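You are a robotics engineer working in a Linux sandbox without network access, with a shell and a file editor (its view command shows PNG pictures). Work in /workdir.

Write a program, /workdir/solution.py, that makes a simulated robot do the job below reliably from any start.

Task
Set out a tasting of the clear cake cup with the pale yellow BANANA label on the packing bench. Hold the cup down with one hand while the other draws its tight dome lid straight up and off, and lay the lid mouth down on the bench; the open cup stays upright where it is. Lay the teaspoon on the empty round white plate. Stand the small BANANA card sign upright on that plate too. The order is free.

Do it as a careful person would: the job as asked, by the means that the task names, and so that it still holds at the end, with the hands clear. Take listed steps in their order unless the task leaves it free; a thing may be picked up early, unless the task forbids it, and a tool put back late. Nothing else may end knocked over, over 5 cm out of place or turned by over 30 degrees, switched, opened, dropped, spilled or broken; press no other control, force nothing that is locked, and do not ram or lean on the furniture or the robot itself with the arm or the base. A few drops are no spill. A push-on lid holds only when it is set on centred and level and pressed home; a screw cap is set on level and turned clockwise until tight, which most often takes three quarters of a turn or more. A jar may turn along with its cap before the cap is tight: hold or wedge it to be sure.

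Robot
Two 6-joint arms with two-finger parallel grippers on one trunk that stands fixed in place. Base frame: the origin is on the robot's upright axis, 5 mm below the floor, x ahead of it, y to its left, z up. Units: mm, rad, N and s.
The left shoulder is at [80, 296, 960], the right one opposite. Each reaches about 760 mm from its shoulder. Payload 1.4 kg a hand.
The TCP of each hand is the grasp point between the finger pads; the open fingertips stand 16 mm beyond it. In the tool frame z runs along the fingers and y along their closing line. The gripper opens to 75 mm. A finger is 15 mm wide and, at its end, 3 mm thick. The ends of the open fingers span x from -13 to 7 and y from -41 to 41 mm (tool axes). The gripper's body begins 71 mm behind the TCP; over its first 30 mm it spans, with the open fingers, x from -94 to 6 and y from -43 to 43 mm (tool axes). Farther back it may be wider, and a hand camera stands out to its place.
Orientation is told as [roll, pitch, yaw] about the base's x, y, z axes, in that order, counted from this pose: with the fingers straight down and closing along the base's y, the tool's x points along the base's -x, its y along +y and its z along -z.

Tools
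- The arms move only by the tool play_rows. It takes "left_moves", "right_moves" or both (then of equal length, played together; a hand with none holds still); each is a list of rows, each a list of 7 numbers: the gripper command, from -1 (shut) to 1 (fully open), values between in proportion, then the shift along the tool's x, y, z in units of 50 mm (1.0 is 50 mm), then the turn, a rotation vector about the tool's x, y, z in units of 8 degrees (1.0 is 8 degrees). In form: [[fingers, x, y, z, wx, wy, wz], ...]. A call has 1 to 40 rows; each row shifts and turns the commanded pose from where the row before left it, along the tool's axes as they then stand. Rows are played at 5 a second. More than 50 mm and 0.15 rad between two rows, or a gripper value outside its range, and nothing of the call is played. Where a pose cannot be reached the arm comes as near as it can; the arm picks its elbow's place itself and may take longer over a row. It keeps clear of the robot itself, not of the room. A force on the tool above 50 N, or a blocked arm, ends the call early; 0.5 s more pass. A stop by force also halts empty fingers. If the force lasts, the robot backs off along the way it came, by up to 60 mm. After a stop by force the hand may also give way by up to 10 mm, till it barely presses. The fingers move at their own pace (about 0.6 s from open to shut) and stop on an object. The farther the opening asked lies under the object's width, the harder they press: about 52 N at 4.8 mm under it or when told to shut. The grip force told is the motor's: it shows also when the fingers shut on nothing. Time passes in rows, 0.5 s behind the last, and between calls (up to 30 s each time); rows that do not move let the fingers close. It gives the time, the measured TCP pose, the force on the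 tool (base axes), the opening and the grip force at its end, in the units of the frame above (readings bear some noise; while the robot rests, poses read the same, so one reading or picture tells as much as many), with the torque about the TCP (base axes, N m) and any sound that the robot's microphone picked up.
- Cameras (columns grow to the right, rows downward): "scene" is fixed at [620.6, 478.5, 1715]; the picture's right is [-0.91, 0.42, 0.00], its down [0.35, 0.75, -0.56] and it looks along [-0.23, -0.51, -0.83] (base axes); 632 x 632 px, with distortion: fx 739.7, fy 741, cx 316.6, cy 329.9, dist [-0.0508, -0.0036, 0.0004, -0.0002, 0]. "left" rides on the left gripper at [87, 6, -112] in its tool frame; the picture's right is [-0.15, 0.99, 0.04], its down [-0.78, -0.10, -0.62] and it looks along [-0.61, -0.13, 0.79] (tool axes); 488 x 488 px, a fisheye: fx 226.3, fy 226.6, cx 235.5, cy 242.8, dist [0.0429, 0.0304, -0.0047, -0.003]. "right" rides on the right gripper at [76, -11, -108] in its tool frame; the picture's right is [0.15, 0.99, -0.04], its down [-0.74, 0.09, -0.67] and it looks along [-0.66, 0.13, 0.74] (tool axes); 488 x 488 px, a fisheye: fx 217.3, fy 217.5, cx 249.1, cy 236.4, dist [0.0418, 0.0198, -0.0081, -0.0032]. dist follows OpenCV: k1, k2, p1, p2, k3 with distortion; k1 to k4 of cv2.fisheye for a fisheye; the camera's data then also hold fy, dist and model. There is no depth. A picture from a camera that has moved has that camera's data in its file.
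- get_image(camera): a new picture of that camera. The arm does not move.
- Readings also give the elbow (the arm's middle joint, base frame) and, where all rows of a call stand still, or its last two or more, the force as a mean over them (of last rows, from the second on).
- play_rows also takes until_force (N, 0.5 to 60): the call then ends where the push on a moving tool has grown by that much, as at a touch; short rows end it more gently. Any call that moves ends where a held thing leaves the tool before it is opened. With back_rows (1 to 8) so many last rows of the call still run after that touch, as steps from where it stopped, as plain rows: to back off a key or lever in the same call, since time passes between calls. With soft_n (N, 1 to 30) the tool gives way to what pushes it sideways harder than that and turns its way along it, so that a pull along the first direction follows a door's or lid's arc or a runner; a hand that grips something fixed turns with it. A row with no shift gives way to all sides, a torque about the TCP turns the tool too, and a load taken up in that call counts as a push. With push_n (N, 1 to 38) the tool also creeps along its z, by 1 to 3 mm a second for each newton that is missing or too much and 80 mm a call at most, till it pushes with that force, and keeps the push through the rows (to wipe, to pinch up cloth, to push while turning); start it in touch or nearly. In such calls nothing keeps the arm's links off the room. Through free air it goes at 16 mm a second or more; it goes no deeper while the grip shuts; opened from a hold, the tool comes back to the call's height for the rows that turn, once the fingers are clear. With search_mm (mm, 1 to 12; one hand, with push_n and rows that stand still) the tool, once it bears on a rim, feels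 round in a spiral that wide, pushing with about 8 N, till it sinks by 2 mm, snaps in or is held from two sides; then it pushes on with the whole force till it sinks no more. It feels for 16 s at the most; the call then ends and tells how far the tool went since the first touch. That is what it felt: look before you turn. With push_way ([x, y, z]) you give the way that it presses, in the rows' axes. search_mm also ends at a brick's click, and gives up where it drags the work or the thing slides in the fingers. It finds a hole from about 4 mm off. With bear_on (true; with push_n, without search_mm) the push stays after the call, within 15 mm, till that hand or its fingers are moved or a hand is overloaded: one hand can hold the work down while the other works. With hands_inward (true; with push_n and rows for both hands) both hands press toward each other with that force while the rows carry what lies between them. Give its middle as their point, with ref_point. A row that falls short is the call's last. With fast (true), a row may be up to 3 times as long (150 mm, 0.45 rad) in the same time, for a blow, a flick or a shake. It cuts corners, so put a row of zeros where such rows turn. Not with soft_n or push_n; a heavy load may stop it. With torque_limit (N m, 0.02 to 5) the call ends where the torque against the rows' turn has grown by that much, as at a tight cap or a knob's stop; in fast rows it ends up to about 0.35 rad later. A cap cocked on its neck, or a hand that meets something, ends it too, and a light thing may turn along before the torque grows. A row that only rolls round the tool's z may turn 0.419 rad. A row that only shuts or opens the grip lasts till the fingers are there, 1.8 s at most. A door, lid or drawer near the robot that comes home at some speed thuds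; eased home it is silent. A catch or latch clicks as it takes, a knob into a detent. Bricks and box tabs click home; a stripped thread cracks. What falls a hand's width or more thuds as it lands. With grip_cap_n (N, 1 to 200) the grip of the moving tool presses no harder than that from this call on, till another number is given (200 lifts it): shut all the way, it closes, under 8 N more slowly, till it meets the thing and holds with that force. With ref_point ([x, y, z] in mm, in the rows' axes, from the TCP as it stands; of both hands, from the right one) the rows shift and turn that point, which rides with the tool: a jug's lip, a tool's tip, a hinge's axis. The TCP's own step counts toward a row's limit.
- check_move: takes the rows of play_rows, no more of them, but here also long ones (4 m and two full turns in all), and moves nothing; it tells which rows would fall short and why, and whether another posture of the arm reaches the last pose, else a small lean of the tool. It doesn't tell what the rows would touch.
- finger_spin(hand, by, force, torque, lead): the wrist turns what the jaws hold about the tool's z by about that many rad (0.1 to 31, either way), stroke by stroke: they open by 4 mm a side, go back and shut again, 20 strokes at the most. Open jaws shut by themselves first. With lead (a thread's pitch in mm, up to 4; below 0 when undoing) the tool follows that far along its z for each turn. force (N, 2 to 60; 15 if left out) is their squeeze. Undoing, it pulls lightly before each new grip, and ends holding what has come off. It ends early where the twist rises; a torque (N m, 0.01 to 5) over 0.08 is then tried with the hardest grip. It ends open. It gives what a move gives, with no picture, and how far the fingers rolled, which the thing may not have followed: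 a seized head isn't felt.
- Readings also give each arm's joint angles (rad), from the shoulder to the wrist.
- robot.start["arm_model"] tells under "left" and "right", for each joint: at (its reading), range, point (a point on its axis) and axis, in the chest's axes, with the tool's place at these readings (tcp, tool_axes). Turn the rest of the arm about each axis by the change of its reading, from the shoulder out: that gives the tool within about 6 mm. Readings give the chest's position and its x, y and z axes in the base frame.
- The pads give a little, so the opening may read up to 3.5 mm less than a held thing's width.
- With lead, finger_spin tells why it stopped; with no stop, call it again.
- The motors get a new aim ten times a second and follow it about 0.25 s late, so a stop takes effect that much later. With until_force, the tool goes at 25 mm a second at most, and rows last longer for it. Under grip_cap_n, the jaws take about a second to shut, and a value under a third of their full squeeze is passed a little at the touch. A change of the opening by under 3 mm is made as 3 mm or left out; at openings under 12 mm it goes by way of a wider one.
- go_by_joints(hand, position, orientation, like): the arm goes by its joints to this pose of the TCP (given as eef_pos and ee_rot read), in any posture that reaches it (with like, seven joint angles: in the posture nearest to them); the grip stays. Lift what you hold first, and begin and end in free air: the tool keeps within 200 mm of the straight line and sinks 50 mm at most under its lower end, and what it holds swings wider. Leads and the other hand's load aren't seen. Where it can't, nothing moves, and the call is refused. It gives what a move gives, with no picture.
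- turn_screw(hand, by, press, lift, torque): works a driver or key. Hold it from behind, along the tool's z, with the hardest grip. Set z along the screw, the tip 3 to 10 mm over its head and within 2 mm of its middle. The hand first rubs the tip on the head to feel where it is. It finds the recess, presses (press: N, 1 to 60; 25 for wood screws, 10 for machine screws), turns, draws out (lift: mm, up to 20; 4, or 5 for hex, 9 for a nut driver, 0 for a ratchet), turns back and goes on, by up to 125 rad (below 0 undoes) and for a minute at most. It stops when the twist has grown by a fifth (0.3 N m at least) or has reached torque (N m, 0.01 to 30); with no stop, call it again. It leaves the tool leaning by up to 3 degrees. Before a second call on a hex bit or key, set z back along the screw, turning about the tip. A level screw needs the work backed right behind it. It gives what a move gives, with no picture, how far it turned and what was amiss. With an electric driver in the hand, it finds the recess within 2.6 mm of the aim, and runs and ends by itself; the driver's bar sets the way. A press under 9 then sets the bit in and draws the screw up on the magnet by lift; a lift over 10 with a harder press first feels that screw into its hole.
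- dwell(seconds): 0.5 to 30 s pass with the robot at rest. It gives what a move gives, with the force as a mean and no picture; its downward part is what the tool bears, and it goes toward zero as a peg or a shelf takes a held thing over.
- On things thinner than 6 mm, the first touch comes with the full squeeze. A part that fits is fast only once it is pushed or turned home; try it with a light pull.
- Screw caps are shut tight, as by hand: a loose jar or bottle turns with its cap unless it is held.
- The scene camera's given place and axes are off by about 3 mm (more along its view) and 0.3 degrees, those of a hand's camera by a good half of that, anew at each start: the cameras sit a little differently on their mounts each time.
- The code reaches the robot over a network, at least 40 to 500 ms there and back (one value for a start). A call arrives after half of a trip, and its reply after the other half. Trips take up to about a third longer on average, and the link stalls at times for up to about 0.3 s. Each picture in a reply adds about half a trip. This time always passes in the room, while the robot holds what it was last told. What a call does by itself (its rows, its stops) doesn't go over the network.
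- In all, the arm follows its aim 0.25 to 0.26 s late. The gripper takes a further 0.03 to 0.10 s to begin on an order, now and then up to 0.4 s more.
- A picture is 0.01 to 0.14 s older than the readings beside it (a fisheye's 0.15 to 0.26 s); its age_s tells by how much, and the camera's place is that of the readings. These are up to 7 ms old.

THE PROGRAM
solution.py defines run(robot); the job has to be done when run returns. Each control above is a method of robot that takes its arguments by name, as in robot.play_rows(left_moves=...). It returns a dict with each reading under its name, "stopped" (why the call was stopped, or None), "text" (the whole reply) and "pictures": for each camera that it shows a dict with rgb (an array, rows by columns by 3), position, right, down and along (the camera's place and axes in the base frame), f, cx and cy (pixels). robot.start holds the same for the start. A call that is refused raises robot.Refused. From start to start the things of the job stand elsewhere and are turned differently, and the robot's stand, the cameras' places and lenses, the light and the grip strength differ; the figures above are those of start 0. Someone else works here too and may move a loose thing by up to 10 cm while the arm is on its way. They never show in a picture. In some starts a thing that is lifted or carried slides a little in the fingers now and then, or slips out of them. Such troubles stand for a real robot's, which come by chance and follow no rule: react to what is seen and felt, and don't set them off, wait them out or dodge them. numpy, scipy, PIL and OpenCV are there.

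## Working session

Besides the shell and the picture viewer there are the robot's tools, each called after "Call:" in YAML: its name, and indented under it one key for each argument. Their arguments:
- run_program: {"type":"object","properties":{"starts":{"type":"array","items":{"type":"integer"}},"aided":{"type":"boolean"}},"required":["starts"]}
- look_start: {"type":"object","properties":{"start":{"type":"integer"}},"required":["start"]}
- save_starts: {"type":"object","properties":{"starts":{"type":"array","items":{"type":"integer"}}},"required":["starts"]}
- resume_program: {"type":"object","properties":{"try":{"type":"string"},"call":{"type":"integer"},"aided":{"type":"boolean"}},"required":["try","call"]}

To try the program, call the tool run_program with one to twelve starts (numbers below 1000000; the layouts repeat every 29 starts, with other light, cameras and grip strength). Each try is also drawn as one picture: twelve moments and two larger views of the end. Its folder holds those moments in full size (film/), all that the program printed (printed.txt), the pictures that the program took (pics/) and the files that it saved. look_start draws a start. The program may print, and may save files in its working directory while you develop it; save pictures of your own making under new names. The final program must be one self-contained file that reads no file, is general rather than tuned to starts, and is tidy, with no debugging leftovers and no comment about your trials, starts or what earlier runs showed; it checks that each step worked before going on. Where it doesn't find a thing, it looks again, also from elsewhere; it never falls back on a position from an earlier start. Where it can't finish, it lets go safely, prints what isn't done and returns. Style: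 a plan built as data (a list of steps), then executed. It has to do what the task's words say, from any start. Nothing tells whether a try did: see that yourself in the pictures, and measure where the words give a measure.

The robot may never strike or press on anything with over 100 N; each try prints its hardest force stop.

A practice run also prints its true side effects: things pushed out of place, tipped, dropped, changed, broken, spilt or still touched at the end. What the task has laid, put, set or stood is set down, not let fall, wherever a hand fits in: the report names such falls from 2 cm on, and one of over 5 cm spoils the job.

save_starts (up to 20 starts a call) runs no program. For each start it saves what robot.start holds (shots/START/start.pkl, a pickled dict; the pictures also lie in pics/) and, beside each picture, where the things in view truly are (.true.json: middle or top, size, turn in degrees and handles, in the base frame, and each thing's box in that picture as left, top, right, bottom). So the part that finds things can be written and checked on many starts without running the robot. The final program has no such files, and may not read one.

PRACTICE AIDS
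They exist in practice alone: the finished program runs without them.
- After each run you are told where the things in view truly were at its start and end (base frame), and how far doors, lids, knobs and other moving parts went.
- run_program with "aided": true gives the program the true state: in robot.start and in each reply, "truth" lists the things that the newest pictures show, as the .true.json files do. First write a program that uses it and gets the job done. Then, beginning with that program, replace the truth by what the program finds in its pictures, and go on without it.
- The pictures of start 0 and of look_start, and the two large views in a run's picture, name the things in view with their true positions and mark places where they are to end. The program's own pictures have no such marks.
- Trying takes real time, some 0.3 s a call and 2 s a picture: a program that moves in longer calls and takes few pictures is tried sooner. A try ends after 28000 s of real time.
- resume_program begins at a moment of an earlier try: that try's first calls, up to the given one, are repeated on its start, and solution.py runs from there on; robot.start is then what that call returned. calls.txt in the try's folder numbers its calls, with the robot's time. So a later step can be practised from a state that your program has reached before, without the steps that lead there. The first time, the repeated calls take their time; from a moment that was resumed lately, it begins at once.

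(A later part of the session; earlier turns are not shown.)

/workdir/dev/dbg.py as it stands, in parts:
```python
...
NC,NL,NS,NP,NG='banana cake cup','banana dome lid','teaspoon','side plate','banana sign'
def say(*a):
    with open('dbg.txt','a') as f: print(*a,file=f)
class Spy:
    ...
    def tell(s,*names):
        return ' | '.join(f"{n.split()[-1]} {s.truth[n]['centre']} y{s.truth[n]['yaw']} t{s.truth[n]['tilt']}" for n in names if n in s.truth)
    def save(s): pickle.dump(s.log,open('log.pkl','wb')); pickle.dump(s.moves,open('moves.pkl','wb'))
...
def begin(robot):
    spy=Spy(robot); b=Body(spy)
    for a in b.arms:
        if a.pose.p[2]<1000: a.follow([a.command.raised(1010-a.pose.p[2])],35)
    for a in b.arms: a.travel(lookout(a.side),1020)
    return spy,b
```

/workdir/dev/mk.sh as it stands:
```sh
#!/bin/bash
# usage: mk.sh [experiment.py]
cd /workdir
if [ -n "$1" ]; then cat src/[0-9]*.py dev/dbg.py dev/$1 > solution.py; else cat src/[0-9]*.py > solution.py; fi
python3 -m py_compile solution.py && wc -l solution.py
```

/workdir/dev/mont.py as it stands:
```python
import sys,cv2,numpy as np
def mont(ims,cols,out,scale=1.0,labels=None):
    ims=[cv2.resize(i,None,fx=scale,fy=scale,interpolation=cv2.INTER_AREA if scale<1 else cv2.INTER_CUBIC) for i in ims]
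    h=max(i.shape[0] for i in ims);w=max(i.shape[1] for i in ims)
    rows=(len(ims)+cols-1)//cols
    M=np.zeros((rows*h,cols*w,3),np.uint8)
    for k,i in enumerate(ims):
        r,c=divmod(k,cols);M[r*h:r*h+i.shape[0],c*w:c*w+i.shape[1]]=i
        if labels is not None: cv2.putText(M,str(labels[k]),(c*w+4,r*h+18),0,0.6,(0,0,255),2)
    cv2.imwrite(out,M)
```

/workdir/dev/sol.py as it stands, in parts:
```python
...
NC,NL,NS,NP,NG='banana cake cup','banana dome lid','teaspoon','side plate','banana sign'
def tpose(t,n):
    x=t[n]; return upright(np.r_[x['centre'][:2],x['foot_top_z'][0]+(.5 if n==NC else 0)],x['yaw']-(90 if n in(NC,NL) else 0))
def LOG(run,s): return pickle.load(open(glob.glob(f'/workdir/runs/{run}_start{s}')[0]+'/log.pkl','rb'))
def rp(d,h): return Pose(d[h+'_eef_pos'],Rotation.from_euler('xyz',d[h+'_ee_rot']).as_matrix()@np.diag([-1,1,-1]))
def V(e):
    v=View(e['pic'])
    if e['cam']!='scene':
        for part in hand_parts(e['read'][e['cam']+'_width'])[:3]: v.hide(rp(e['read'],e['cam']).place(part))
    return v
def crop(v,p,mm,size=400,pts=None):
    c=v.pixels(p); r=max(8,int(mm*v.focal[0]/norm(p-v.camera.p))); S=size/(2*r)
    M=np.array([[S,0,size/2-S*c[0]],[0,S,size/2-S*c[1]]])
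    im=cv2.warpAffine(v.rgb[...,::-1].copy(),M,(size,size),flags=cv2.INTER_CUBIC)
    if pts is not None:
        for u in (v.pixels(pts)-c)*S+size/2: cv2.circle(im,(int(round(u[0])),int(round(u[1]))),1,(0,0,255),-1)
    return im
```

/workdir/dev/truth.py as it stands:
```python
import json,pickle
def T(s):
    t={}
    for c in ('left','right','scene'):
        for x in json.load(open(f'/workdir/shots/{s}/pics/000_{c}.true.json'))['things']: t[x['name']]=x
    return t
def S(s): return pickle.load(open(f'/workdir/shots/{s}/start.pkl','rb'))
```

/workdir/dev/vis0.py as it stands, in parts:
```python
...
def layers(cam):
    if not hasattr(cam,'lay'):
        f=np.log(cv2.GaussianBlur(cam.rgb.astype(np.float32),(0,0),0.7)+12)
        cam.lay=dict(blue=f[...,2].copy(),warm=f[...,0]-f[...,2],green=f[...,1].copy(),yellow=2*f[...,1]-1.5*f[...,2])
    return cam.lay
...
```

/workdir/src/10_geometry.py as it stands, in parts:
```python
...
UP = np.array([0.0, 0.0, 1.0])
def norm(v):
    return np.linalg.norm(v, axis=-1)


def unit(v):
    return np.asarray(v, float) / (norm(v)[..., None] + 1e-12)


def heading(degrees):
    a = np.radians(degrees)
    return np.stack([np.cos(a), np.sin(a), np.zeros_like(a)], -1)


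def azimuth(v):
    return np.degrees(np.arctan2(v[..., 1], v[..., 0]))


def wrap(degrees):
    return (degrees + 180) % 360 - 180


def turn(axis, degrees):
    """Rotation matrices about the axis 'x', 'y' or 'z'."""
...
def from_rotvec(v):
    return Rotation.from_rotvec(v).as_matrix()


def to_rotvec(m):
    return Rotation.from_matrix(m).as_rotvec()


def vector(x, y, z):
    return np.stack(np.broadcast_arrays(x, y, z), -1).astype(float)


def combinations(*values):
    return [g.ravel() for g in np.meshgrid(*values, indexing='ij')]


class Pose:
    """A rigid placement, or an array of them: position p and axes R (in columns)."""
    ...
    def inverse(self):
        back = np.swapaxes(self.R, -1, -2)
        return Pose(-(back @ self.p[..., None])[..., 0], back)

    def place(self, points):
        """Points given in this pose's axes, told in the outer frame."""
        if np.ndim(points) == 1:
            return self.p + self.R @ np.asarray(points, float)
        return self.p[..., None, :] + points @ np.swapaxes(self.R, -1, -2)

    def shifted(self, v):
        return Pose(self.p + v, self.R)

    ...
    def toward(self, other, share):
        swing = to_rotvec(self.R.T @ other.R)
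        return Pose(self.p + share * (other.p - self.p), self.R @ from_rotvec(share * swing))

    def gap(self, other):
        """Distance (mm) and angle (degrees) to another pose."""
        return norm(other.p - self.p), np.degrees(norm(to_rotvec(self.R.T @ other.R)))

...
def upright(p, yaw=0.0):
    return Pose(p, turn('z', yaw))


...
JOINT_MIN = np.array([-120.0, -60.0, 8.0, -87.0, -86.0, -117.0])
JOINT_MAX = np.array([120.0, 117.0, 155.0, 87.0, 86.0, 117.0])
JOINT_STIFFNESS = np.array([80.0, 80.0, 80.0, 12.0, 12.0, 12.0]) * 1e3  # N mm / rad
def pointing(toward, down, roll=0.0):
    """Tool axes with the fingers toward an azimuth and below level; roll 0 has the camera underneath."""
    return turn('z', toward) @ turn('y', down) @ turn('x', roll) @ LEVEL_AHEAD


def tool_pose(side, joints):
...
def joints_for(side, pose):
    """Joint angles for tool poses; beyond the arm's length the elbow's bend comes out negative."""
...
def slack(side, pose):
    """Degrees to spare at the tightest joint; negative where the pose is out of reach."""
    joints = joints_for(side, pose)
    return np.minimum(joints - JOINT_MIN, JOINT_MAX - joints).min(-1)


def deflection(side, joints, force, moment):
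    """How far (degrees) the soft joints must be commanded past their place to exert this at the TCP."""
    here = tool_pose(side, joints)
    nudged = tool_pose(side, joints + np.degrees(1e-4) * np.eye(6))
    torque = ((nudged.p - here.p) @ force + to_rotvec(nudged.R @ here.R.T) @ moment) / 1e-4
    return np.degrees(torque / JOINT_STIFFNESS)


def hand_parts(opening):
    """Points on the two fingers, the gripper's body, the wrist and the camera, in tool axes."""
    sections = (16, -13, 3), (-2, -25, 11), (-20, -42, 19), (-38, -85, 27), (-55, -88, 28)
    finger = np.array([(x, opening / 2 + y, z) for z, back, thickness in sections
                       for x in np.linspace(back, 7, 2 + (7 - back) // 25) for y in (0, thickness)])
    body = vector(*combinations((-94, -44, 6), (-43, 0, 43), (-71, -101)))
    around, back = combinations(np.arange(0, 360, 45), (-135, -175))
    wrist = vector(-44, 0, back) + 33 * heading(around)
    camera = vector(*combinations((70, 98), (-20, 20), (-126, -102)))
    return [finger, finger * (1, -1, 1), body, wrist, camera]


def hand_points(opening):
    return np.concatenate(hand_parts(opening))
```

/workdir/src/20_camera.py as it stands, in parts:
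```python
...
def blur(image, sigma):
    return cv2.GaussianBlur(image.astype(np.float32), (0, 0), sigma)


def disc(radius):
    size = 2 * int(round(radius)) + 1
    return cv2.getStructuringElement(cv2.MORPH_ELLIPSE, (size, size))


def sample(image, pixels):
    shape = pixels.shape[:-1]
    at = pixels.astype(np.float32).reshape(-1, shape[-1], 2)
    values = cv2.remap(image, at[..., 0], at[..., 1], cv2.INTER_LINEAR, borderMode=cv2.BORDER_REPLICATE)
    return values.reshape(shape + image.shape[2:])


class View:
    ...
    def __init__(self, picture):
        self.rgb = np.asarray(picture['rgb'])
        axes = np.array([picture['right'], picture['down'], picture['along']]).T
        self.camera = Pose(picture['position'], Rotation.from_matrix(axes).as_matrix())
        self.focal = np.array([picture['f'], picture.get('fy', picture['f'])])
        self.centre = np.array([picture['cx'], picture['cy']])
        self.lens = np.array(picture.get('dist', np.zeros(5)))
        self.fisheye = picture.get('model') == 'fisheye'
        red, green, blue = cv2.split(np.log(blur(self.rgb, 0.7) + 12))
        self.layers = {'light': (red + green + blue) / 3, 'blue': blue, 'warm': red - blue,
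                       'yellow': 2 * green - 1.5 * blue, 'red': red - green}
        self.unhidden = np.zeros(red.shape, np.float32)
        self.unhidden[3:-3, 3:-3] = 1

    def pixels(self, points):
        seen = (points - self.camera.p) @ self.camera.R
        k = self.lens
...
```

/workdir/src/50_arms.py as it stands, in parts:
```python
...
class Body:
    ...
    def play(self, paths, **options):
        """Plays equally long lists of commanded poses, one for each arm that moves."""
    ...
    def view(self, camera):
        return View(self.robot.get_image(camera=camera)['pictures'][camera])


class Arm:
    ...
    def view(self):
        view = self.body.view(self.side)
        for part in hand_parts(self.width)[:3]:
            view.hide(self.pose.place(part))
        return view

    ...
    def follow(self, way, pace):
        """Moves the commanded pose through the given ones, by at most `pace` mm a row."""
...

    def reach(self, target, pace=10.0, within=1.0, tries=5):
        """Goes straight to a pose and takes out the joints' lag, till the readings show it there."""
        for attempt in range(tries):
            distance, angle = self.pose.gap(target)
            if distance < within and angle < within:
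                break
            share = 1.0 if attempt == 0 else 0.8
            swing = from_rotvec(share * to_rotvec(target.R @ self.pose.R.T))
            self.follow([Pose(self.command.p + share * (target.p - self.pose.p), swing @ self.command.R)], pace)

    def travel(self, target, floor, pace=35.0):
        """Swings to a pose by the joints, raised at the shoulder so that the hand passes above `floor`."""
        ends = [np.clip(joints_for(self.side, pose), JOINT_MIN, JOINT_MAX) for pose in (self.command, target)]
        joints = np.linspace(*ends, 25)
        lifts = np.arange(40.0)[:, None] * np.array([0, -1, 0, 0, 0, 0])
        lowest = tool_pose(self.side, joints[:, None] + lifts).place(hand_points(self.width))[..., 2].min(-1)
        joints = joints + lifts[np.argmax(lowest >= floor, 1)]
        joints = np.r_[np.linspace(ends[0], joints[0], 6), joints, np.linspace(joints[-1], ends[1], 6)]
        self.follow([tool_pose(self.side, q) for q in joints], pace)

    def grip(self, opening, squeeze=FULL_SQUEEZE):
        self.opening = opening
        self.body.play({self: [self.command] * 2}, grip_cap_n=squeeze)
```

View /workdir/dev/z.png

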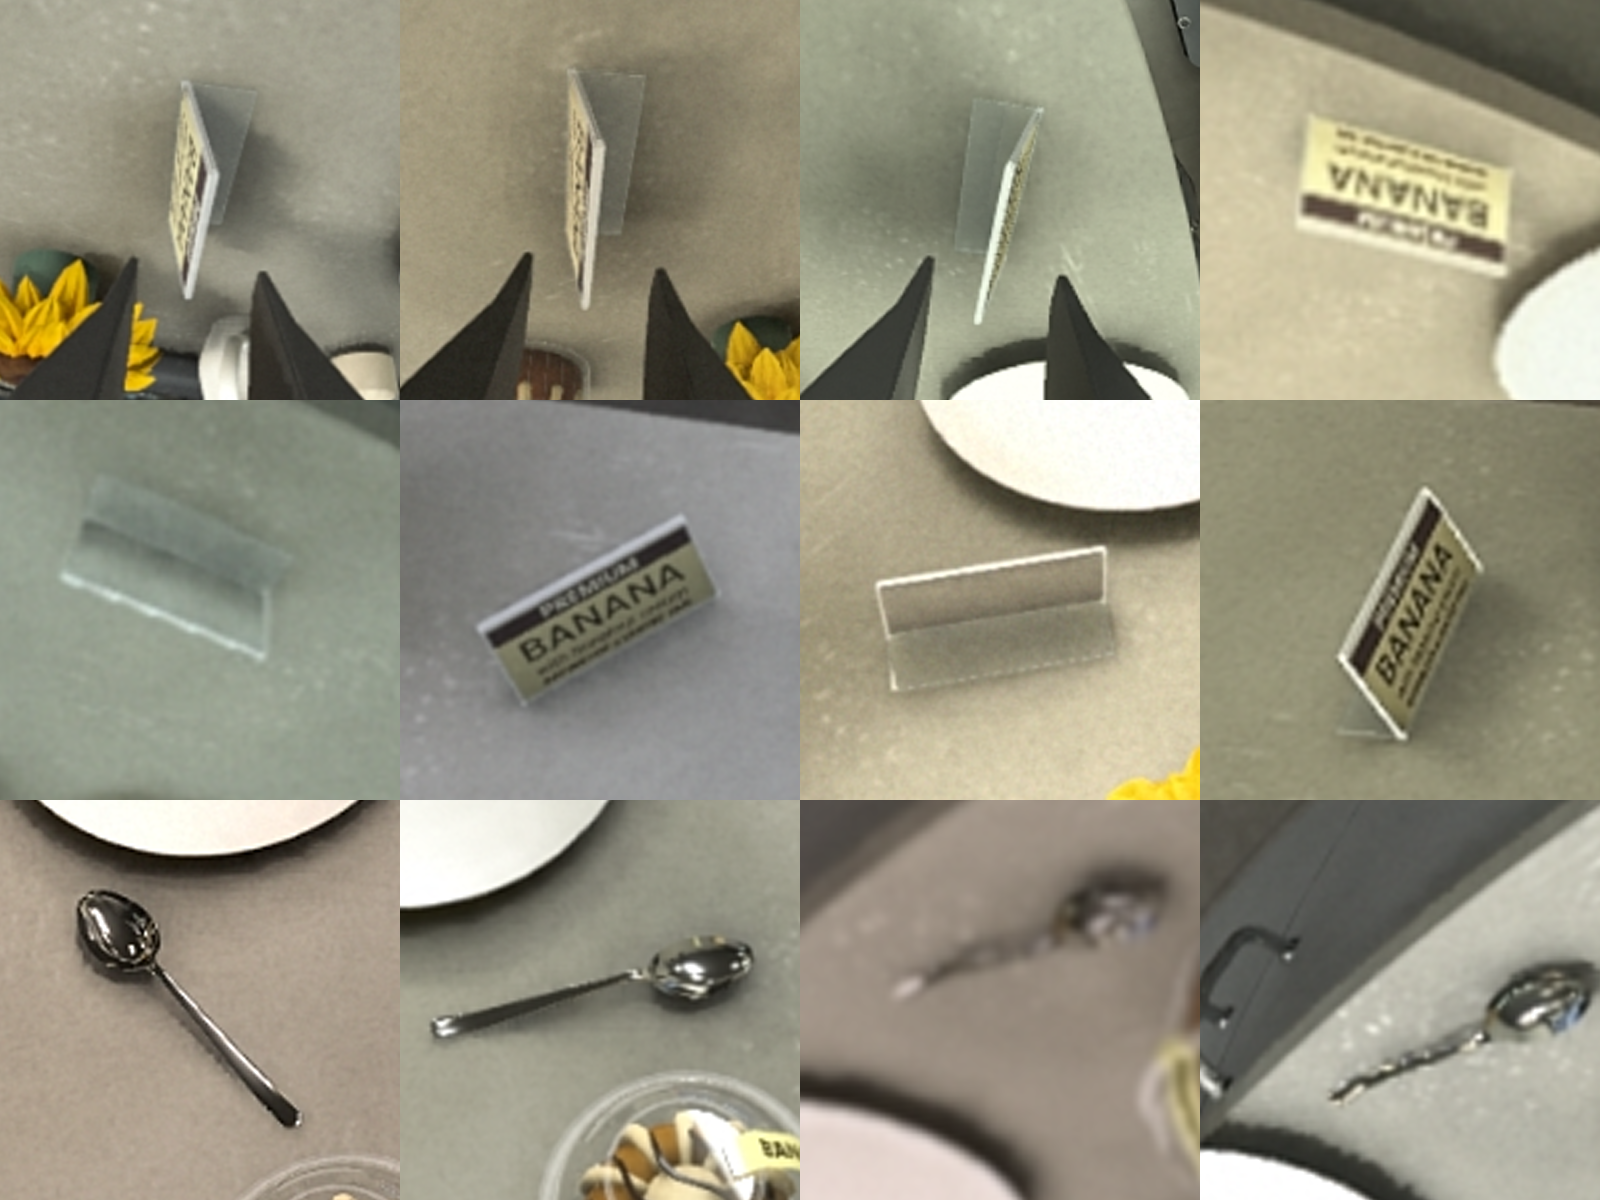

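```bash
cd /workdir && cat > src/30_fit.py <<'E'


# ---------------------------------------------------------------- fitting a shape's edges to a picture

# An edge shows in one layer as a 'step' (lighter inside), a 'border' (lighter on either side) or a 'ridge'.
Edge = namedtuple('Edge', 'points tangents layer kind contrast weight')
# Quality is the share of the shape's edges that the picture bears out; parts tells it for each edge.
Sighting = namedtuple('Sighting', 'pose quality parts')


def lathe(*profile):
    return np.concatenate([radius * heading(np.arange(0, 360, 5)) + UP * z for radius, z in profile])


def along(line, step):
    """Evenly spaced points on a polyline, and its tangents there."""
    lengths = np.r_[0, np.cumsum(norm(np.diff(line, axis=0)))]
    marks = np.arange(step / 2, lengths[-1], step) + np.array([[-step / 3], [0], [step / 3]])
    before, points, after = np.stack([np.interp(marks, lengths, axis) for axis in np.transpose(line)], -1)
    return points, unit(after - before)


def around(loop, step):
    return along(np.r_[loop, loop[:1]], step)


def flattened(points, eye):
    ahead = unit(UP * 30 - eye)
    across = unit(np.cross((0.01, 0.02, 1), ahead))
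    seen = (points - eye) @ np.c_[across, np.cross(ahead, across), ahead]
    return (1000 * seen[:, :2] / np.maximum(seen[:, 2:], 1)).astype(np.float32)


def silhouette(solid, eye, step):
    return around(solid[cv2.convexHull(flattened(solid, eye), returnPoints=False)[:, 0]], step)


def beside(solid, eye, points, tangents):
    """The part of an edge that lies outside a convex solid's silhouette."""
    hull = cv2.convexHull(flattened(solid, eye))
    keep = np.array([cv2.pointPolygonTest(hull, spot.tolist(), True) < -8 for spot in flattened(points, eye)])
    return points[keep], tangents[keep]


def edge_peaks(view, edge, pixels, normals, span):
    """How well the picture shows this kind of edge along each normal, in half pixels up to `span` either way."""
    lines = pixels[:, None] + np.arange(-span - 3, span + 3.1, 0.5)[:, None] * normals[:, None]
    sideways = (normals[:, ::-1] * (-1, 1))[:, None]
    values = np.mean([sample(view.layers[edge.layer], lines + k * sideways) for k in (-1.3, 0, 1.3)], 0)
    if edge.kind == 'ridge':
        signal = values[:, 5:-5] - np.maximum(values[:, :-10], values[:, 10:])
    else:
        signal = values[:, 3:-7] - values[:, 7:-3]
    signal = (np.abs(signal) if edge.kind == 'border' else signal) / edge.contrast
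    middle = signal[:, 1:-1]
    peaks = (middle >= signal[:, :-2]) & (middle > signal[:, 2:]) & (middle > 0)
    return peaks * middle ** 2 / (1 + middle ** 2) * sample(view.unhidden, lines[:, 6:-6])


def widened(peaks, width):
    wide = peaks.copy()
    for k in range(1, min(int(2.5 * width) + 1, peaks.shape[1])):
        fade = np.exp(-0.5 * (k / width) ** 2)
        np.maximum(wide[:, k:], peaks[:, :-k] * fade, out=wide[:, k:])
        np.maximum(wide[:, :-k], peaks[:, k:] * fade, out=wide[:, :-k])
    wide[:, [0, -1]] = 0
    return wide


def pixel_spread(slopes, covariance):
    return np.median(np.sqrt(np.sum(slopes @ covariance * slopes, 1)))


def best_change(peaks, weights, slopes, covariance, penalty):
    """Cross-entropy search for the small change of pose that lays the most edge points on peaks."""
    dice = np.random.default_rng(0)
    mean, (count, length) = np.zeros(6), peaks.shape
    for _ in range(14):
        table = widened(peaks, max(1.4, 0.7 * pixel_spread(slopes, covariance)))
        trials = mean + dice.standard_normal((500, 6)) @ np.linalg.cholesky(covariance).T
        trials[0] = mean
        columns = 2 * trials @ slopes.T + (length - 1) / 2
        support = sample(table, np.stack(np.broadcast_arrays(columns, np.arange(count)), -1))
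        best = trials[np.argsort(penalty(trials) - support @ weights)[:50]]
        scatter = best - (0.6 * best.mean(0) + 0.4 * mean)
        mean, covariance = best.mean(0), scatter.T @ scatter / len(best) + 0.05 * covariance
    return mean, support[0]


def fit(view, shape, pose, shift=7.0, lean=2.0, spin=6.0):
    """Refines a pose, known to about so many mm and degrees, on the edges that `shape(eye)` predicts."""
    sway = np.r_[np.cross(np.eye(3), pose.p - view.camera.p).T, np.eye(3)] * (0.04 if view.fisheye else 0.005)
    prior = np.diag(np.r_[shift, shift, min(shift, 7), np.radians([lean, lean, spin])] ** 2) + sway @ sway.T
    stiffness, total = np.linalg.inv(prior), np.zeros(6)

    def penalty(changes):
        return 0.5 * np.sum((changes + total) @ stiffness * (changes + total), 1)

    for narrowing in (1, 0.3, 0.12):
        edges = shape(pose.inverse().place(view.camera.p))
        owner = np.repeat(np.arange(len(edges)), [len(edge.points) for edge in edges])
        points = pose.place(np.concatenate([edge.points for edge in edges]))
        tangents = np.concatenate([edge.tangents for edge in edges]) @ pose.R.T
        pixels = view.pixels(points)
        normals = unit(view.pixels(points + 0.1 * tangents) - pixels)[:, ::-1] * (1, -1)
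        drift = np.sum((view.pixels(points + 0.1 * np.eye(3)[:, None]) - pixels) * normals, -1).T / 0.1
        slopes = np.c_[drift, np.cross(points - pose.p, drift)]
        span = int(np.clip(2.5 * narrowing * pixel_spread(slopes, prior), 5, 60))
        peaks = np.concatenate([edge_peaks(view, edges[k], pixels[owner == k], normals[owner == k], span)
                                for k in np.unique(owner)]).astype(np.float32)
        weights = np.array([edge.weight for edge in edges])[owner]
        change, support = best_change(peaks, weights, slopes, prior * narrowing ** 2, penalty)
        pose = Pose(pose.p + change[:3], from_rotvec(change[3:]) @ pose.R)
        total += change
    shown = sample(view.unhidden, pixels)
    quality = support @ weights / max(shown @ weights, 0.5 * weights.sum())
    parts = np.bincount(owner, support, len(edges)) / np.maximum(np.bincount(owner, shown, len(edges)), 6)
    return Sighting(pose, quality, parts)
E
cat > src/35_shapes.py <<'E'


# ---------------------------------------------------------------- the things' shapes, with their origins underneath

# The cup's x points to the label. The lid's shape is told in the cup's axes.
CUP_RADIUS, CUP_HEIGHT, LID_RADIUS, LID_TOP, CAKE_TOP = 50.0, 56.0, 55.5, 93.0, 64.0
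FLANGE_HEIGHT = 58.5
CUP_WALL = lathe((44.5, 0), (46.5, 2), (49.8, 56))
FLANGE = lathe((54, 54.8), (54, 58.8), (53, 59.8))
CAKE = lathe((37.6, 4), (39.8, 12), (40, 35), (37.5, 50), (30.6, 60), (22, 64))
LABEL = vector((17, 27, 36, 43.5, 48, 50.7), 7.4, (94.8, 94.8, 88, 80, 71, 63))


def lid_edges(eye):
    points, tangents = along(LABEL, 2.5)
    facing = np.sum(np.cross(tangents, (0, 1, 0)) * unit(eye - points), 1)
    shown = np.abs(facing) > 0.2
    points, tangents = points[shown], (tangents * np.sign(facing)[:, None])[shown]
    return [Edge(np.r_[points, points * (1, -1, 1)], np.r_[tangents, -tangents], 'yellow', 'step', 0.15, 1.0),
            Edge(*around(lathe((28, 92.4)), 4), 'blue', 'ridge', 0.04, 0.6),
            Edge(*silhouette(FLANGE, eye, 4), 'blue', 'step', 0.05, 1.0)]


def cup_edges(eye):
    return lid_edges(eye) + [Edge(*beside(FLANGE, eye, *silhouette(CUP_WALL, eye, 4)), 'blue', 'step', 0.05, 1.0),
                             Edge(*silhouette(CAKE, eye, 4), 'warm', 'step', 0.15, 0.6)]
E
python3 - <<'E'
p='/workdir/src/20_camera.py'
s=open(p).read()
s=s.replace("""        self.unhidden[3:-3, 3:-3] = 1
""","""        self.unhidden[3:-3, 3:-3] = 1
        if self.fisheye:
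            self.unhidden *= cv2.erode((blur(self.rgb.max(-1), 1) > 9).astype(np.uint8), disc(5))
""")
open(p,'w').write(s)
p='/workdir/src/10_geometry.py'
s=open(p).read()
i=s.index('def deflection'); j=s.index('def hand_parts')
s=s[:i]+'''def within_limits(joints):
    straight = max(JOINT_MIN[2] - max(joints[2], 0), 0)
    return np.clip(joints - straight * np.array([0, 0.5, 0, 0.5, 0, 0]), JOINT_MIN, JOINT_MAX)


def jacobian(side, joints):
    """The TCP's shift (mm) and turn (rad) for a radian of each joint, in columns."""
    here, nudged = tool_pose(side, joints), tool_pose(side, joints + np.degrees(1e-4) * np.eye(6))
    return np.c_[nudged.p - here.p, to_rotvec(nudged.R @ here.R.T)].T / 1e-4


def deflection(side, joints, force, moment):
    """How far (degrees) the soft joints must be commanded past their place to exert this at the TCP."""
    return np.degrees(np.r_[force, moment] @ jacobian(side, joints) / JOINT_STIFFNESS)


'''+s[j:]
open(p,'w').write(s)
p='/workdir/src/50_arms.py'
s=open(p).read()
i=s.index('    def reach'); j=s.index('    def travel')
s=s[:i]+'''    def glide(self, target, pace=10.0):
        """Goes straight to a pose, allowing for the lag that the joints have now."""
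        aim = Pose(self.command.p + target.p - self.pose.p, target.R @ self.pose.R.T @ self.command.R)
        self.follow([tool_pose(self.side, within_limits(joints_for(self.side, aim)))], pace)

    def reach(self, target, within=1.5, pace=10.0):
        """Goes to a pose and nudges the sticking joints till the readings show it there (mm and degrees)."""
        if max(self.pose.gap(target)) > 8:
            self.glide(target, pace)
        per_degree = np.radians([1, 1, 1, *np.degrees([1, 1, 1])])[:, None]
        for _ in range(10):
            if max(self.pose.gap(target)) < within:
                break
            joints = within_limits(joints_for(self.side, self.command))
            slopes = jacobian(self.side, joints) * per_degree
            miss = np.r_[target.p - self.pose.p, np.degrees(to_rotvec(target.R @ self.pose.R.T))]
            nudge = np.linalg.solve(slopes.T @ slopes + 0.25 * np.eye(6), slopes.T @ miss)
            self.follow([tool_pose(self.side, within_limits(joints + 0.85 * nudge))], pace)

'''+s[j:]
s=s.replace("np.clip(joints_for(self.side, pose), JOINT_MIN, JOINT_MAX)","within_limits(joints_for(self.side, pose))")
open(p,'w').write(s)
E
python3 - <<'E'
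exec(open('/workdir/dev/sol.py').read())
ims=[]
for s in range(12):
  for e in LOG('010',s):
    if e['tag']=='survey' and e['cam']!='right':
        v=V(e); t0=time.time(); T=tpose(e['truth'],NC); r=fit(v,cup_edges,T); dt=time.time()-t0
        print(s,e['cam'][0],r.pose.p-T.p,'%.1f %.1f q%.2f'%(r.pose.tilt,wrap(r.pose.yaw-T.yaw),r.quality),(r.parts*100).astype(int),'%.2f'%dt)
        if e['cam']=='left' and s<8:
            im=v.rgb[...,::-1].copy(); im[v.unhidden==0,2]=120; ims.append(im)
mont(ims,4,'/workdir/dev/z.png',.8)
E
```

```text
0 s [ 1.3 -4.9  1.1] 1.3 -3.2 q0.60 [48 51 81 96 21] 0.07
0 l [-16.6   8.   -8. ] 4.9 -7.0 q0.42 [30 22 55 51 27] 0.07
1 s [ 7.3 -3.3 10.7] 1.2 0.3 q0.56 [53 43 79 81 13] 0.06
1 l [-6.8  5.4 -0.9] 0.7 -6.7 q0.32 [11 13 56 26 22] 0.07
2 s [ 5.4 -1.3 -0.4] 1.3 -1.9 q0.50 [32 43 71 83 17] 0.06
2 l [3.8 8.5 3.2] 2.2 -0.5 q0.38 [ 7 14 66 32 31] 0.07
3 s [-9.4  2.5 16.8] 1.2 -2.7 q0.51 [48 38 72  0 23] 0.05
3 l [-9.4  5.5  2.3] 2.4 1.0 q0.51 [31 52 58 78 28] 0.07
4 s [ 5.7  3.3 -0.4] 1.3 -3.1 q0.55 [53 54 74 91 17] 0.06
4 l [-9.1  6.1 -7.8] 2.7 4.3 q0.37 [15 12 60 43 20] 0.07
5 s [-4.3  9.2  7.4] 1.5 -1.9 q0.50 [49 43 70  0 19] 0.06
5 l [1.7 9.8 3.5] 0.4 -0.5 q0.45 [35 40 64 32 35] 0.07
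6 s [ 6.   4.8 -5.1] 0.4 1.1 q0.20 [53 28 27  1  4] 0.06
6 l [-11.9 -15.6  -8. ] 5.4 -0.8 q0.42 [41 22 61 23 36] 0.07
7 s [  4.7 -15.    9.7] 0.5 4.8 q0.46 [26 30 70 42 27] 0.06
7 l [-15.   12.3 -13.7] 4.2 -10.0 q0.39 [18 12 62 30 39] 0.07
8 s [ 3.8 -3.1 14.4] 0.3 0.4 q0.56 [65 39 76 85 12] 0.06
8 l [13.2 14.4 22.2] 3.0 0.4 q0.39 [22 27 53 38 34] 0.07
9 s [-1.9  5.1 -2.8] 2.3 -2.9 q0.48 [43 44 60 73 15] 0.06
9 l [-18.3   2.8 -17.8] 2.9 6.4 q0.43 [12 35 64 24 50] 0.07
10 s [ 5.1  6.  15. ] 1.0 -4.6 q0.55 [56 37 70 91 17] 0.06
10 l [-11.7  14.4 -12.5] 2.3 -5.4 q0.38 [38 16 61 18 27] 0.07
11 s [12.  -5.1  7.3] 0.5 -0.0 q0.58 [20 39 82 93 19] 0.06
11 l [-7.7  1.4 -3. ] 1.3 -4.1 q0.47 [31 51 67 32 33] 0.06
```

View /workdir/dev/z.png

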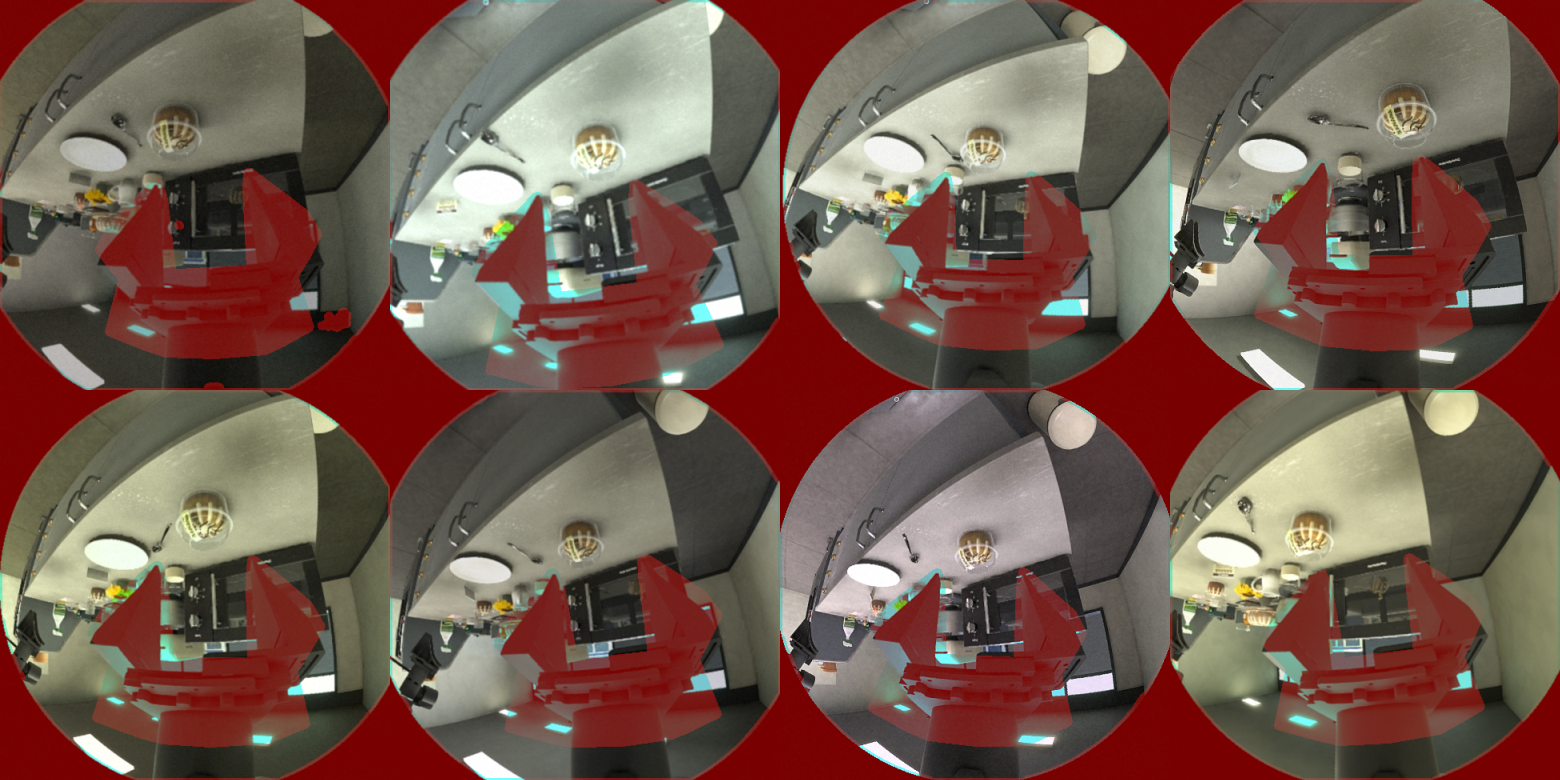

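```bash
cd /workdir && cat > dev/f3.py <<'E'
def plan_opening(cup):
    az,dn,ta=combinations(np.arange(18,360,36),[40,45,50,55],np.arange(-20,21,5))
    H=Pose(R=turn('z',az))@Pose((-25,0,35),turn('x',ta)@pointing(0,dn,180))@Pose((-7,0,-16))
    okh=(slack('left',cup@H)>3)&(slack('left',cup@H.shifted(-heading(az)*30))>2)&(H.place(hand_points(75))[...,2].min(1)>2)
    ch=np.abs(ta)*2+.5*np.abs(dn-45)+1e4*~okh
    fa,off,ro=combinations(np.arange(0,360,36),[-12,-6,0,6,12],[-90])
    P=Pose(R=turn('z',fa+off))@Pose((-64,0,FLANGE_HEIGHT),pointing(0,1,ro))@Pose((3,0,0))
    cp=np.abs(off)*1.5+1e4*(slack('right',cup@P)<6)
    th=wrap((fa+off)[None]-az[:,None])
    c=ch[:,None]+cp[None]+.4*np.abs(th-90)+1e4*(th<80)
    i,j=np.unravel_index(np.argmin(c),c.shape)
    say('plan',c[i,j],'az',az[i],'dn',dn[i],'tau',ta[i],'th',th[i,j],'off',off[j],joints_for('left',cup@H[i]),joints_for('right',cup@P[j]))
    return H[i],heading(az[i]),P[j],heading((fa+off)[j])
def servo(spy,arm,cup,G,way,steps):
    for back,up in steps:
        n=spy.n; T=G.shifted(-way*back+UP*up); arm.reach(cup@T,within=1.2 if back<10 else 3); n=spy.n-n
        s=fit(arm.view(),cup_edges,cup,shift=5); cup=s.pose; rel=cup.inverse()@arm.pose
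        F=upright((0,0,0),azimuth(way)).R
        say(' ',arm.side,back,'n',n,'miss',(rel.p-T.p)@F,np.degrees(to_rotvec(rel.R@T.R.T))@F,'q%.2f'%s.quality,spy.tell(NC))
    return cup
def run(robot):
    spy,b=begin(robot); b.view('scene')
    try: work(spy,b)
    except Setback as e: say('SETBACK',e)
    spy.save()
def work(spy,b):
    cup0=spy.pose(NC); bench=cup0.p[2]; L,R=b.arms
    H,hw,P,pw=plan_opening(cup0)
    spy.tag='hold'
    L.travel(cup0@H.shifted(-hw*50+UP*35),bench+110)
    cup=fit(L.view(),cup_edges,spy.pose(NC)).pose
    cupL=servo(spy,L,cup,H,hw,((25,5),(10,0),(3,0),(0,0)))
    for cap in (4,30,200): L.grip(0,cap); say('  w',L.width)
    spy.tag='pinch'
    R.opening=22; R.travel(cup0@P.shifted(-pw*45+UP*35),bench+110)
    cup=fit(R.view(),cup_edges,spy.pose(NC)).pose
    cupR=servo(spy,R,cup,P,pw,((22,3),(10,0),(0,0)))
    for cap in (5,200): R.grip(0,cap); say('  w',R.width)
    R.view(); say(spy.tell(NC,NL))
    q={a:joints_for(a.side,a.command) for a in b.arms}; z0={a:a.pose.p for a in b.arms}
    u,v=cup0.R@hw,cup0.R@pw
    spy.tag='pull'
    for pull in np.arange(0,25,1.5):
        press=12+.8*pull
        W={L:(-UP*press,np.cross(-v*min(45*pull,600),-UP)),R:(UP*pull,np.cross(-u*min(45*pull,600),UP))}
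        T={a:tool_pose(a.side,within_limits(q[a]+deflection(a.side,q[a],*W[a]))) for a in b.arms}
        b.play({a:[a.command.toward(T[a],k/3) for k in (1,2,3)] for a in b.arms})
        heard=b.readings.get('heard')
        R.view(); say('P',pull,L.pose.p-z0[L],R.pose.p-z0[R],L.width,R.width,spy.tell(NC,NL))
        if heard: break
    b.play({L:[L.command.toward(tool_pose('left',q[L]),k/5) for k in range(1,6)]})
    L.grip(75); L.view(); b.view('scene'); say(spy.tell(NC,NL))
E
dev/mk.sh f3.py
```

```text
604 solution.py
```

Call:
run_program:
  starts: [0,5]
  aided: true

```text
start 0: the program ran to its end; ended at 58 s after 52 calls; force stops 0; side effects: cup banana/cap is still touched; picture: runs/012_start0/film.png
truly, at the start (base frame, mm): banana cake cup middle [512.0, 226.0, 933.0], turned -97.0 degrees; teaspoon middle [501.0, 105.0, 912.0], turned 168.0 degrees; side plate middle [521.0, -50.0, 915.0], turned 94.0 degrees; banana sign middle [604.0, -238.0, 929.0], turned 22.0 degrees; small banana cake middle [512.0, 226.0, 939.0], turned -69.0 degrees; banana dome lid middle [512.0, 226.0, 979.0], turned -97.0 degrees; left bench cupboard door middle [390.0, 166.0, 515.0], turned to 0.0 degrees (shut 0.0, open 108.0); right bench cupboard door middle [436.0, -398.0, 515.0], turned to 0.0 degrees (shut 0.0, open 108.0); spare silk sunflower middle [746.0, -275.0, 955.0], turned 95.0 degrees; bud pot middle [743.0, -276.0, 931.0], turned 95.0 degrees
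truly, at the end (base frame, mm): banana cake cup middle [515.0, 224.0, 933.0], turned -100.0 degrees; teaspoon middle [501.0, 105.0, 912.0], turned 168.0 degrees; side plate middle [521.0, -50.0, 915.0], turned 94.0 degrees; banana sign middle [604.0, -238.0, 929.0], turned 22.0 degrees; small banana cake middle [514.0, 224.0, 939.0], turned -76.0 degrees; banana dome lid middle [517.0, 227.0, 991.0], turned -99.0 degrees; microwave door middle [778.0, 320.0, 1046.0], turned to 0.0 degrees (shut 0.0, open 100.0); microwave timer dial middle [769.0, 89.0, 1002.0], turned to 0.0 degrees (shut 0.0, open 300.0); glass of glaze middle [741.0, 12.0, 947.0], turned 112.0 degrees; microwave power dial middle [769.0, 89.0, 1099.0], turned to 180.0 degrees (shut 0.0, open 180.0); cream jug middle [738.0, -128.0, 955.0], turned -137.0 degrees
truly, parts that move: left bench cupboard door turns from 0 (shut) to 108 (open) degrees: 0 at the start, 0 to 0 on the way, 0 at the end; right bench cupboard door turns from 0 (shut) to 108 (open) degrees: 0 at the start, 0 to 0 on the way, 0 at the end; microwave door turns from 0 (shut) to 100 (open) degrees: 0 at the start, 0 to 0 on the way, 0 at the end; microwave timer dial turns from 0 (shut) to 300 (open) degrees: 0 at the start, 0 to 0 on the way, 0 at the end; microwave power dial turns from 0 (shut) to 180 (open) degrees: 180 at the start, 180 to 180 on the way, 180 at the end

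start 5: the program ran to its end; ended at 81 s after 63 calls; force stops 0; side effects: cup banana/cap is still touched; picture: runs/012_start5/film.png
truly, at the start (base frame, mm): banana cake cup middle [563.0, 204.0, 929.0], turned -98.0 degrees; teaspoon middle [539.0, 33.0, 908.0], turned -4.0 degrees; side plate middle [484.0, -140.0, 911.0], turned 91.0 degrees; banana sign middle [544.0, -360.0, 926.0], turned -40.0 degrees; small banana cake middle [563.0, 204.0, 935.0], turned -70.0 degrees; banana dome lid middle [563.0, 204.0, 976.0], turned -98.0 degrees; cream jug middle [687.0, -193.0, 951.0], turned 134.0 degrees; right bench cupboard door middle [415.0, -450.0, 511.0], turned to 0.0 degrees (shut 0.0, open 108.0); bud pot middle [732.0, -357.0, 927.0], turned 89.0 degrees; spare silk sunflower middle [735.0, -357.0, 952.0], turned 89.0 degrees; left bench cupboard door middle [423.0, 117.0, 511.0], turned to 0.0 degrees (shut 0.0, open 108.0); carrot cake cup middle [688.0, -532.0, 929.0], turned -41.0 degrees; small carrot cake middle [688.0, -532.0, 935.0], turned -114.0 degrees
truly, at the end (base frame, mm): banana cake cup middle [567.0, 199.0, 929.0], turned -103.0 degrees; teaspoon middle [539.0, 33.0, 908.0], turned -4.0 degrees; side plate middle [484.0, -140.0, 911.0], turned 91.0 degrees; banana sign middle [544.0, -360.0, 926.0], turned -40.0 degrees; small banana cake middle [566.0, 199.0, 935.0], turned -79.0 degrees; banana dome lid middle [569.0, 196.0, 1059.0], turned -103.0 degrees; microwave door middle [824.0, 233.0, 1042.0], turned to 0.0 degrees (shut 0.0, open 100.0); microwave timer dial middle [793.0, 4.0, 998.0], turned to 0.0 degrees (shut 0.0, open 300.0); glass of glaze middle [733.0, -98.0, 943.0], turned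 45.0 degrees; cream jug middle [687.0, -193.0, 951.0], turned 134.0 degrees; microwave turntable middle [989.0, 222.0, 949.0], turned to 0.0 degrees (shut 0.0, open 90.0)
truly, parts that move: right bench cupboard door turns from 0 (shut) to 108 (open) degrees: 0 at the start, 0 to 0 on the way, 0 at the end; left bench cupboard door turns from 0 (shut) to 108 (open) degrees: 0 at the start, 0 to 0 on the way, 0 at the end; microwave door turns from 0 (shut) to 100 (open) degrees: 0 at the start, 0 to 0 on the way, 0 at the end; microwave timer dial turns from 0 (shut) to 300 (open) degrees: 0 at the start, 0 to 0 on the way, 0 at the end; microwave power dial turns from 0 (shut) to 180 (open) degrees: 180 at the start, 180 to 180 on the way, 180 at the end; microwave turntable turns from 0 (shut) to 90 (open) degrees: 0 at the start, 0 to 0 on the way, 0 at the end
```

```bash
cd /workdir && cat runs/012*/dbg.txt
```

```text
plan 0.0 az 126 dn 45 tau 0 th 90 off 0 [  14.4   22.7   90.6   38.8  -43.2 -110.3] [ 62.9  52.9  74.1 -49.6 -33.9 -89.3]
  left 25 n 1 miss [-3.7  1.9 -0.7] [-0.7 -0.   0.6] q0.42 cup [512.0, 226.0, 933.0] y-97.0 t0
  left 10 n 5 miss [ 0.8 -3.9 -4.2] [-0.6 -1.1  0.9] q0.41 cup [512.0, 226.0, 933.0] y-97.0 t0
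  left 3 n 5 miss [-0.1 -0.7 -1.3] [ 0.1 -0.4  0.2] q0.38 cup [512.0, 226.0, 933.0] y-97.0 t0
  left 0 n 3 miss [-0.2  0.6  1.2] [ 0.3  1.7 -1.2] q0.39 cup [512.0, 225.0, 933.0] y-97.0 t0
  w 72.2
  w 69.5
  w 68.8
  right 22 n 2 miss [-1.7  4.   2.7] [-0.2 -0.1 -0.4] q0.43 cup [513.0, 224.0, 933.0] y-100.0 t0
  right 10 n 1 miss [-1.2  1.9  1.4] [-0.2  0.1 -1.8] q0.50 cup [513.0, 224.0, 933.0] y-100.0 t0
  right 0 n 1 miss [-1.2  1.8  0.5] [-0.2 -0.3 -1.4] q0.47 cup [513.0, 224.0, 933.0] y-100.0 t0
  w 12.0
  w 10.8
cup [514.0, 225.0, 933.0] y-100.0 t0 | lid [514.0, 225.0, 980.0] y-100.0 t0
P 0.0 [-0.7  0.7 -2.9] [ 0.   0.  -0.1] 67.4 10.6 cup [514.0, 225.0, 933.0] y-100.0 t0 | lid [514.0, 225.0, 979.0] y-100.0 t0
P 1.5 [-0.5  0.6 -3.2] [-0.1  0.3  0.3] 66.7 10.6 cup [514.0, 225.0, 933.0] y-100.0 t0 | lid [514.0, 225.0, 980.0] y-100.0 t0
P 3.0 [-0.6  0.4 -3.5] [ 0.8 -0.3  1. ] 66.7 10.6 cup [514.0, 224.0, 933.0] y-100.0 t0 | lid [514.0, 225.0, 980.0] y-100.0 t0
   ! 47 None [('heard', 'pop')]
P 4.5 [-0.4  0.6 -3.7] [ 1.3  0.7 16.7] 66.7 7.8 cup [514.0, 224.0, 933.0] y-100.0 t0 | lid [517.0, 227.0, 991.0] y-99.0 t8
cup [515.0, 224.0, 933.0] y-100.0 t0 | lid [517.0, 227.0, 991.0] y-99.0 t8
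plan 35.0 az 126 dn 55 tau -15 th 90 off 0 [   8.8   44.6   50.4   72.2  -37.7 -113.6] [ 57.   55.   70.6 -48.3 -29.  -89.4]
  left 25 n 3 miss [-2.1 -1.4 -3.5] [-1.4 -2.3  3. ] q0.41 cup [563.0, 204.0, 929.0] y-98.0 t0
  left 10 n 1 miss [-1.2  2.5 -0.7] [-0.6  1.7 -1.9] q0.35 cup [563.0, 204.0, 929.0] y-98.0 t0
  left 3 n 3 miss [ 1.2 -0.6 -3.6] [-0.3  0.3 -0.8] q0.39 cup [563.0, 204.0, 929.0] y-98.0 t0
  left 0 n 3 miss [-2.5 -0.2  0.3] [-0.1 -0.2 -1.1] q0.39 cup [564.0, 204.0, 929.0] y-98.0 t0
  w 72.7
  w 66.9
  w 66.0
  right 22 n 3 miss [-0.2  0.8  0.2] [-0.7  1.2 -0.9] q0.47 cup [567.0, 201.0, 929.0] y-103.0 t1
  right 10 n 2 miss [-3.4 -3.4 -1.3] [ 0.5 -0.5  2.3] q0.45 cup [567.0, 201.0, 929.0] y-103.0 t1
  right 0 n 6 miss [1.  1.5 1.2] [-0.3 -0.3 -1. ] q0.48 cup [567.0, 201.0, 929.0] y-103.0 t1
  w 12.1
  w 10.8
cup [568.0, 201.0, 929.0] y-103.0 t1 | lid [568.0, 200.0, 976.0] y-103.0 t1
P 0.0 [-1.3  1.4 -4.5] [-0.3  0.4 -0.6] 65.0 10.8 cup [568.0, 201.0, 929.0] y-103.0 t0 | lid [568.0, 201.0, 976.0] y-103.0 t0
P 1.5 [-1.4  1.5 -4.7] [ 0.4 -0.3  0.4] 65.0 10.8 cup [568.0, 201.0, 929.0] y-103.0 t0 | lid [568.0, 201.0, 976.0] y-103.0 t0
P 3.0 [-1.   1.3 -4.9] [-0.9  0.5  0.5] 65.0 10.7 cup [568.0, 201.0, 929.0] y-103.0 t0 | lid [568.0, 201.0, 976.0] y-103.0 t0
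P 4.5 [-0.9  1.6 -5.3] [ 0.4 -0.3  1.5] 65.0 10.7 cup [568.0, 201.0, 929.0] y-103.0 t0 | lid [568.0, 201.0, 976.0] y-103.0 t0
P 6.0 [-1.5  1.3 -5.8] [ 0.3 -0.6  2.4] 64.9 10.7 cup [568.0, 200.0, 929.0] y-103.0 t0 | lid [568.0, 201.0, 976.0] y-103.0 t0
P 7.5 [-1.   1.1 -5.9] [-0.1 -0.5  2.9] 64.9 10.7 cup [568.0, 200.0, 929.0] y-103.0 t0 | lid [568.0, 201.0, 976.0] y-103.0 t0
P 9.0 [-0.8  1.8 -5.9] [ 0.4 -0.9  3.8] 64.6 10.7 cup [568.0, 200.0, 929.0] y-103.0 t0 | lid [568.0, 201.0, 976.0] y-103.0 t0
   ! 58 None [('heard', 'pop')]
P 10.5 [-0.7  2.  -6.9] [-1.6 -3.3 78.1] 63.8 7.8 cup [567.0, 200.0, 929.0] y-103.0 t0 | lid [568.0, 196.0, 1059.0] y-103.0 t9
cup [567.0, 199.0, 929.0] y-103.0 t0 | lid [569.0, 196.0, 1059.0] y-103.0 t9
```

```bash
cd /workdir && python3 - <<'E'
exec(open('/workdir/dev/sol.py').read())
ims=[]
for s in (0,5):
    G=LOG('012',s)
    a=[e for e in G if e['tag']=='pinch'][-1]
    for e,mm in ((a,70),(G[-3],70),(G[-2],90),(G[-1],110)):
        ims.append(crop(V(e),np.array(e['truth'][NL]['centre'])-UP*12,mm,450))
    for e in (a,G[-3]):
        P=rp(e['read'],'right'); print(P.inverse().place(e['truth'][NL]['centre']),np.degrees(np.arcsin(P.R[2])),e['truth'][NL])
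mont(ims,4,'/workdir/dev/z.png')
E
```

```text
[-4.1 -4.4 65.2] [ -1.6 -87.9   1.4] {'name': 'banana dome lid', 'centre': [514.0, 225.0, 980.0], 'size': [111.0, 111.0, 37.0], 'yaw': -100.0, 'tilt': 0, 'foot_top_z': [961.0, 998.0]}
[-4.   5.2 67. ] [ -3.3 -84.3   4.6] {'name': 'banana dome lid', 'centre': [517.0, 227.0, 991.0], 'size': [111.0, 111.0, 37.0], 'yaw': -99.0, 'tilt': 8, 'foot_top_z': [963.0, 1019.0]}
[-0.2 -5.9 60.5] [  1.  -88.9   0.3] {'name': 'banana dome lid', 'centre': [568.0, 200.0, 976.0], 'size': [111.0, 111.0, 37.0], 'yaw': -103.0, 'tilt': 1, 'foot_top_z': [957.0, 996.0]}
[ 0.1  1.5 62.6] [ -6.6 -76.6  11.6] {'name': 'banana dome lid', 'centre': [568.0, 196.0, 1059.0], 'size': [111.0, 111.0, 37.0], 'yaw': -103.0, 'tilt': 9, 'foot_top_z': [1028.0, 1089.0]}
```

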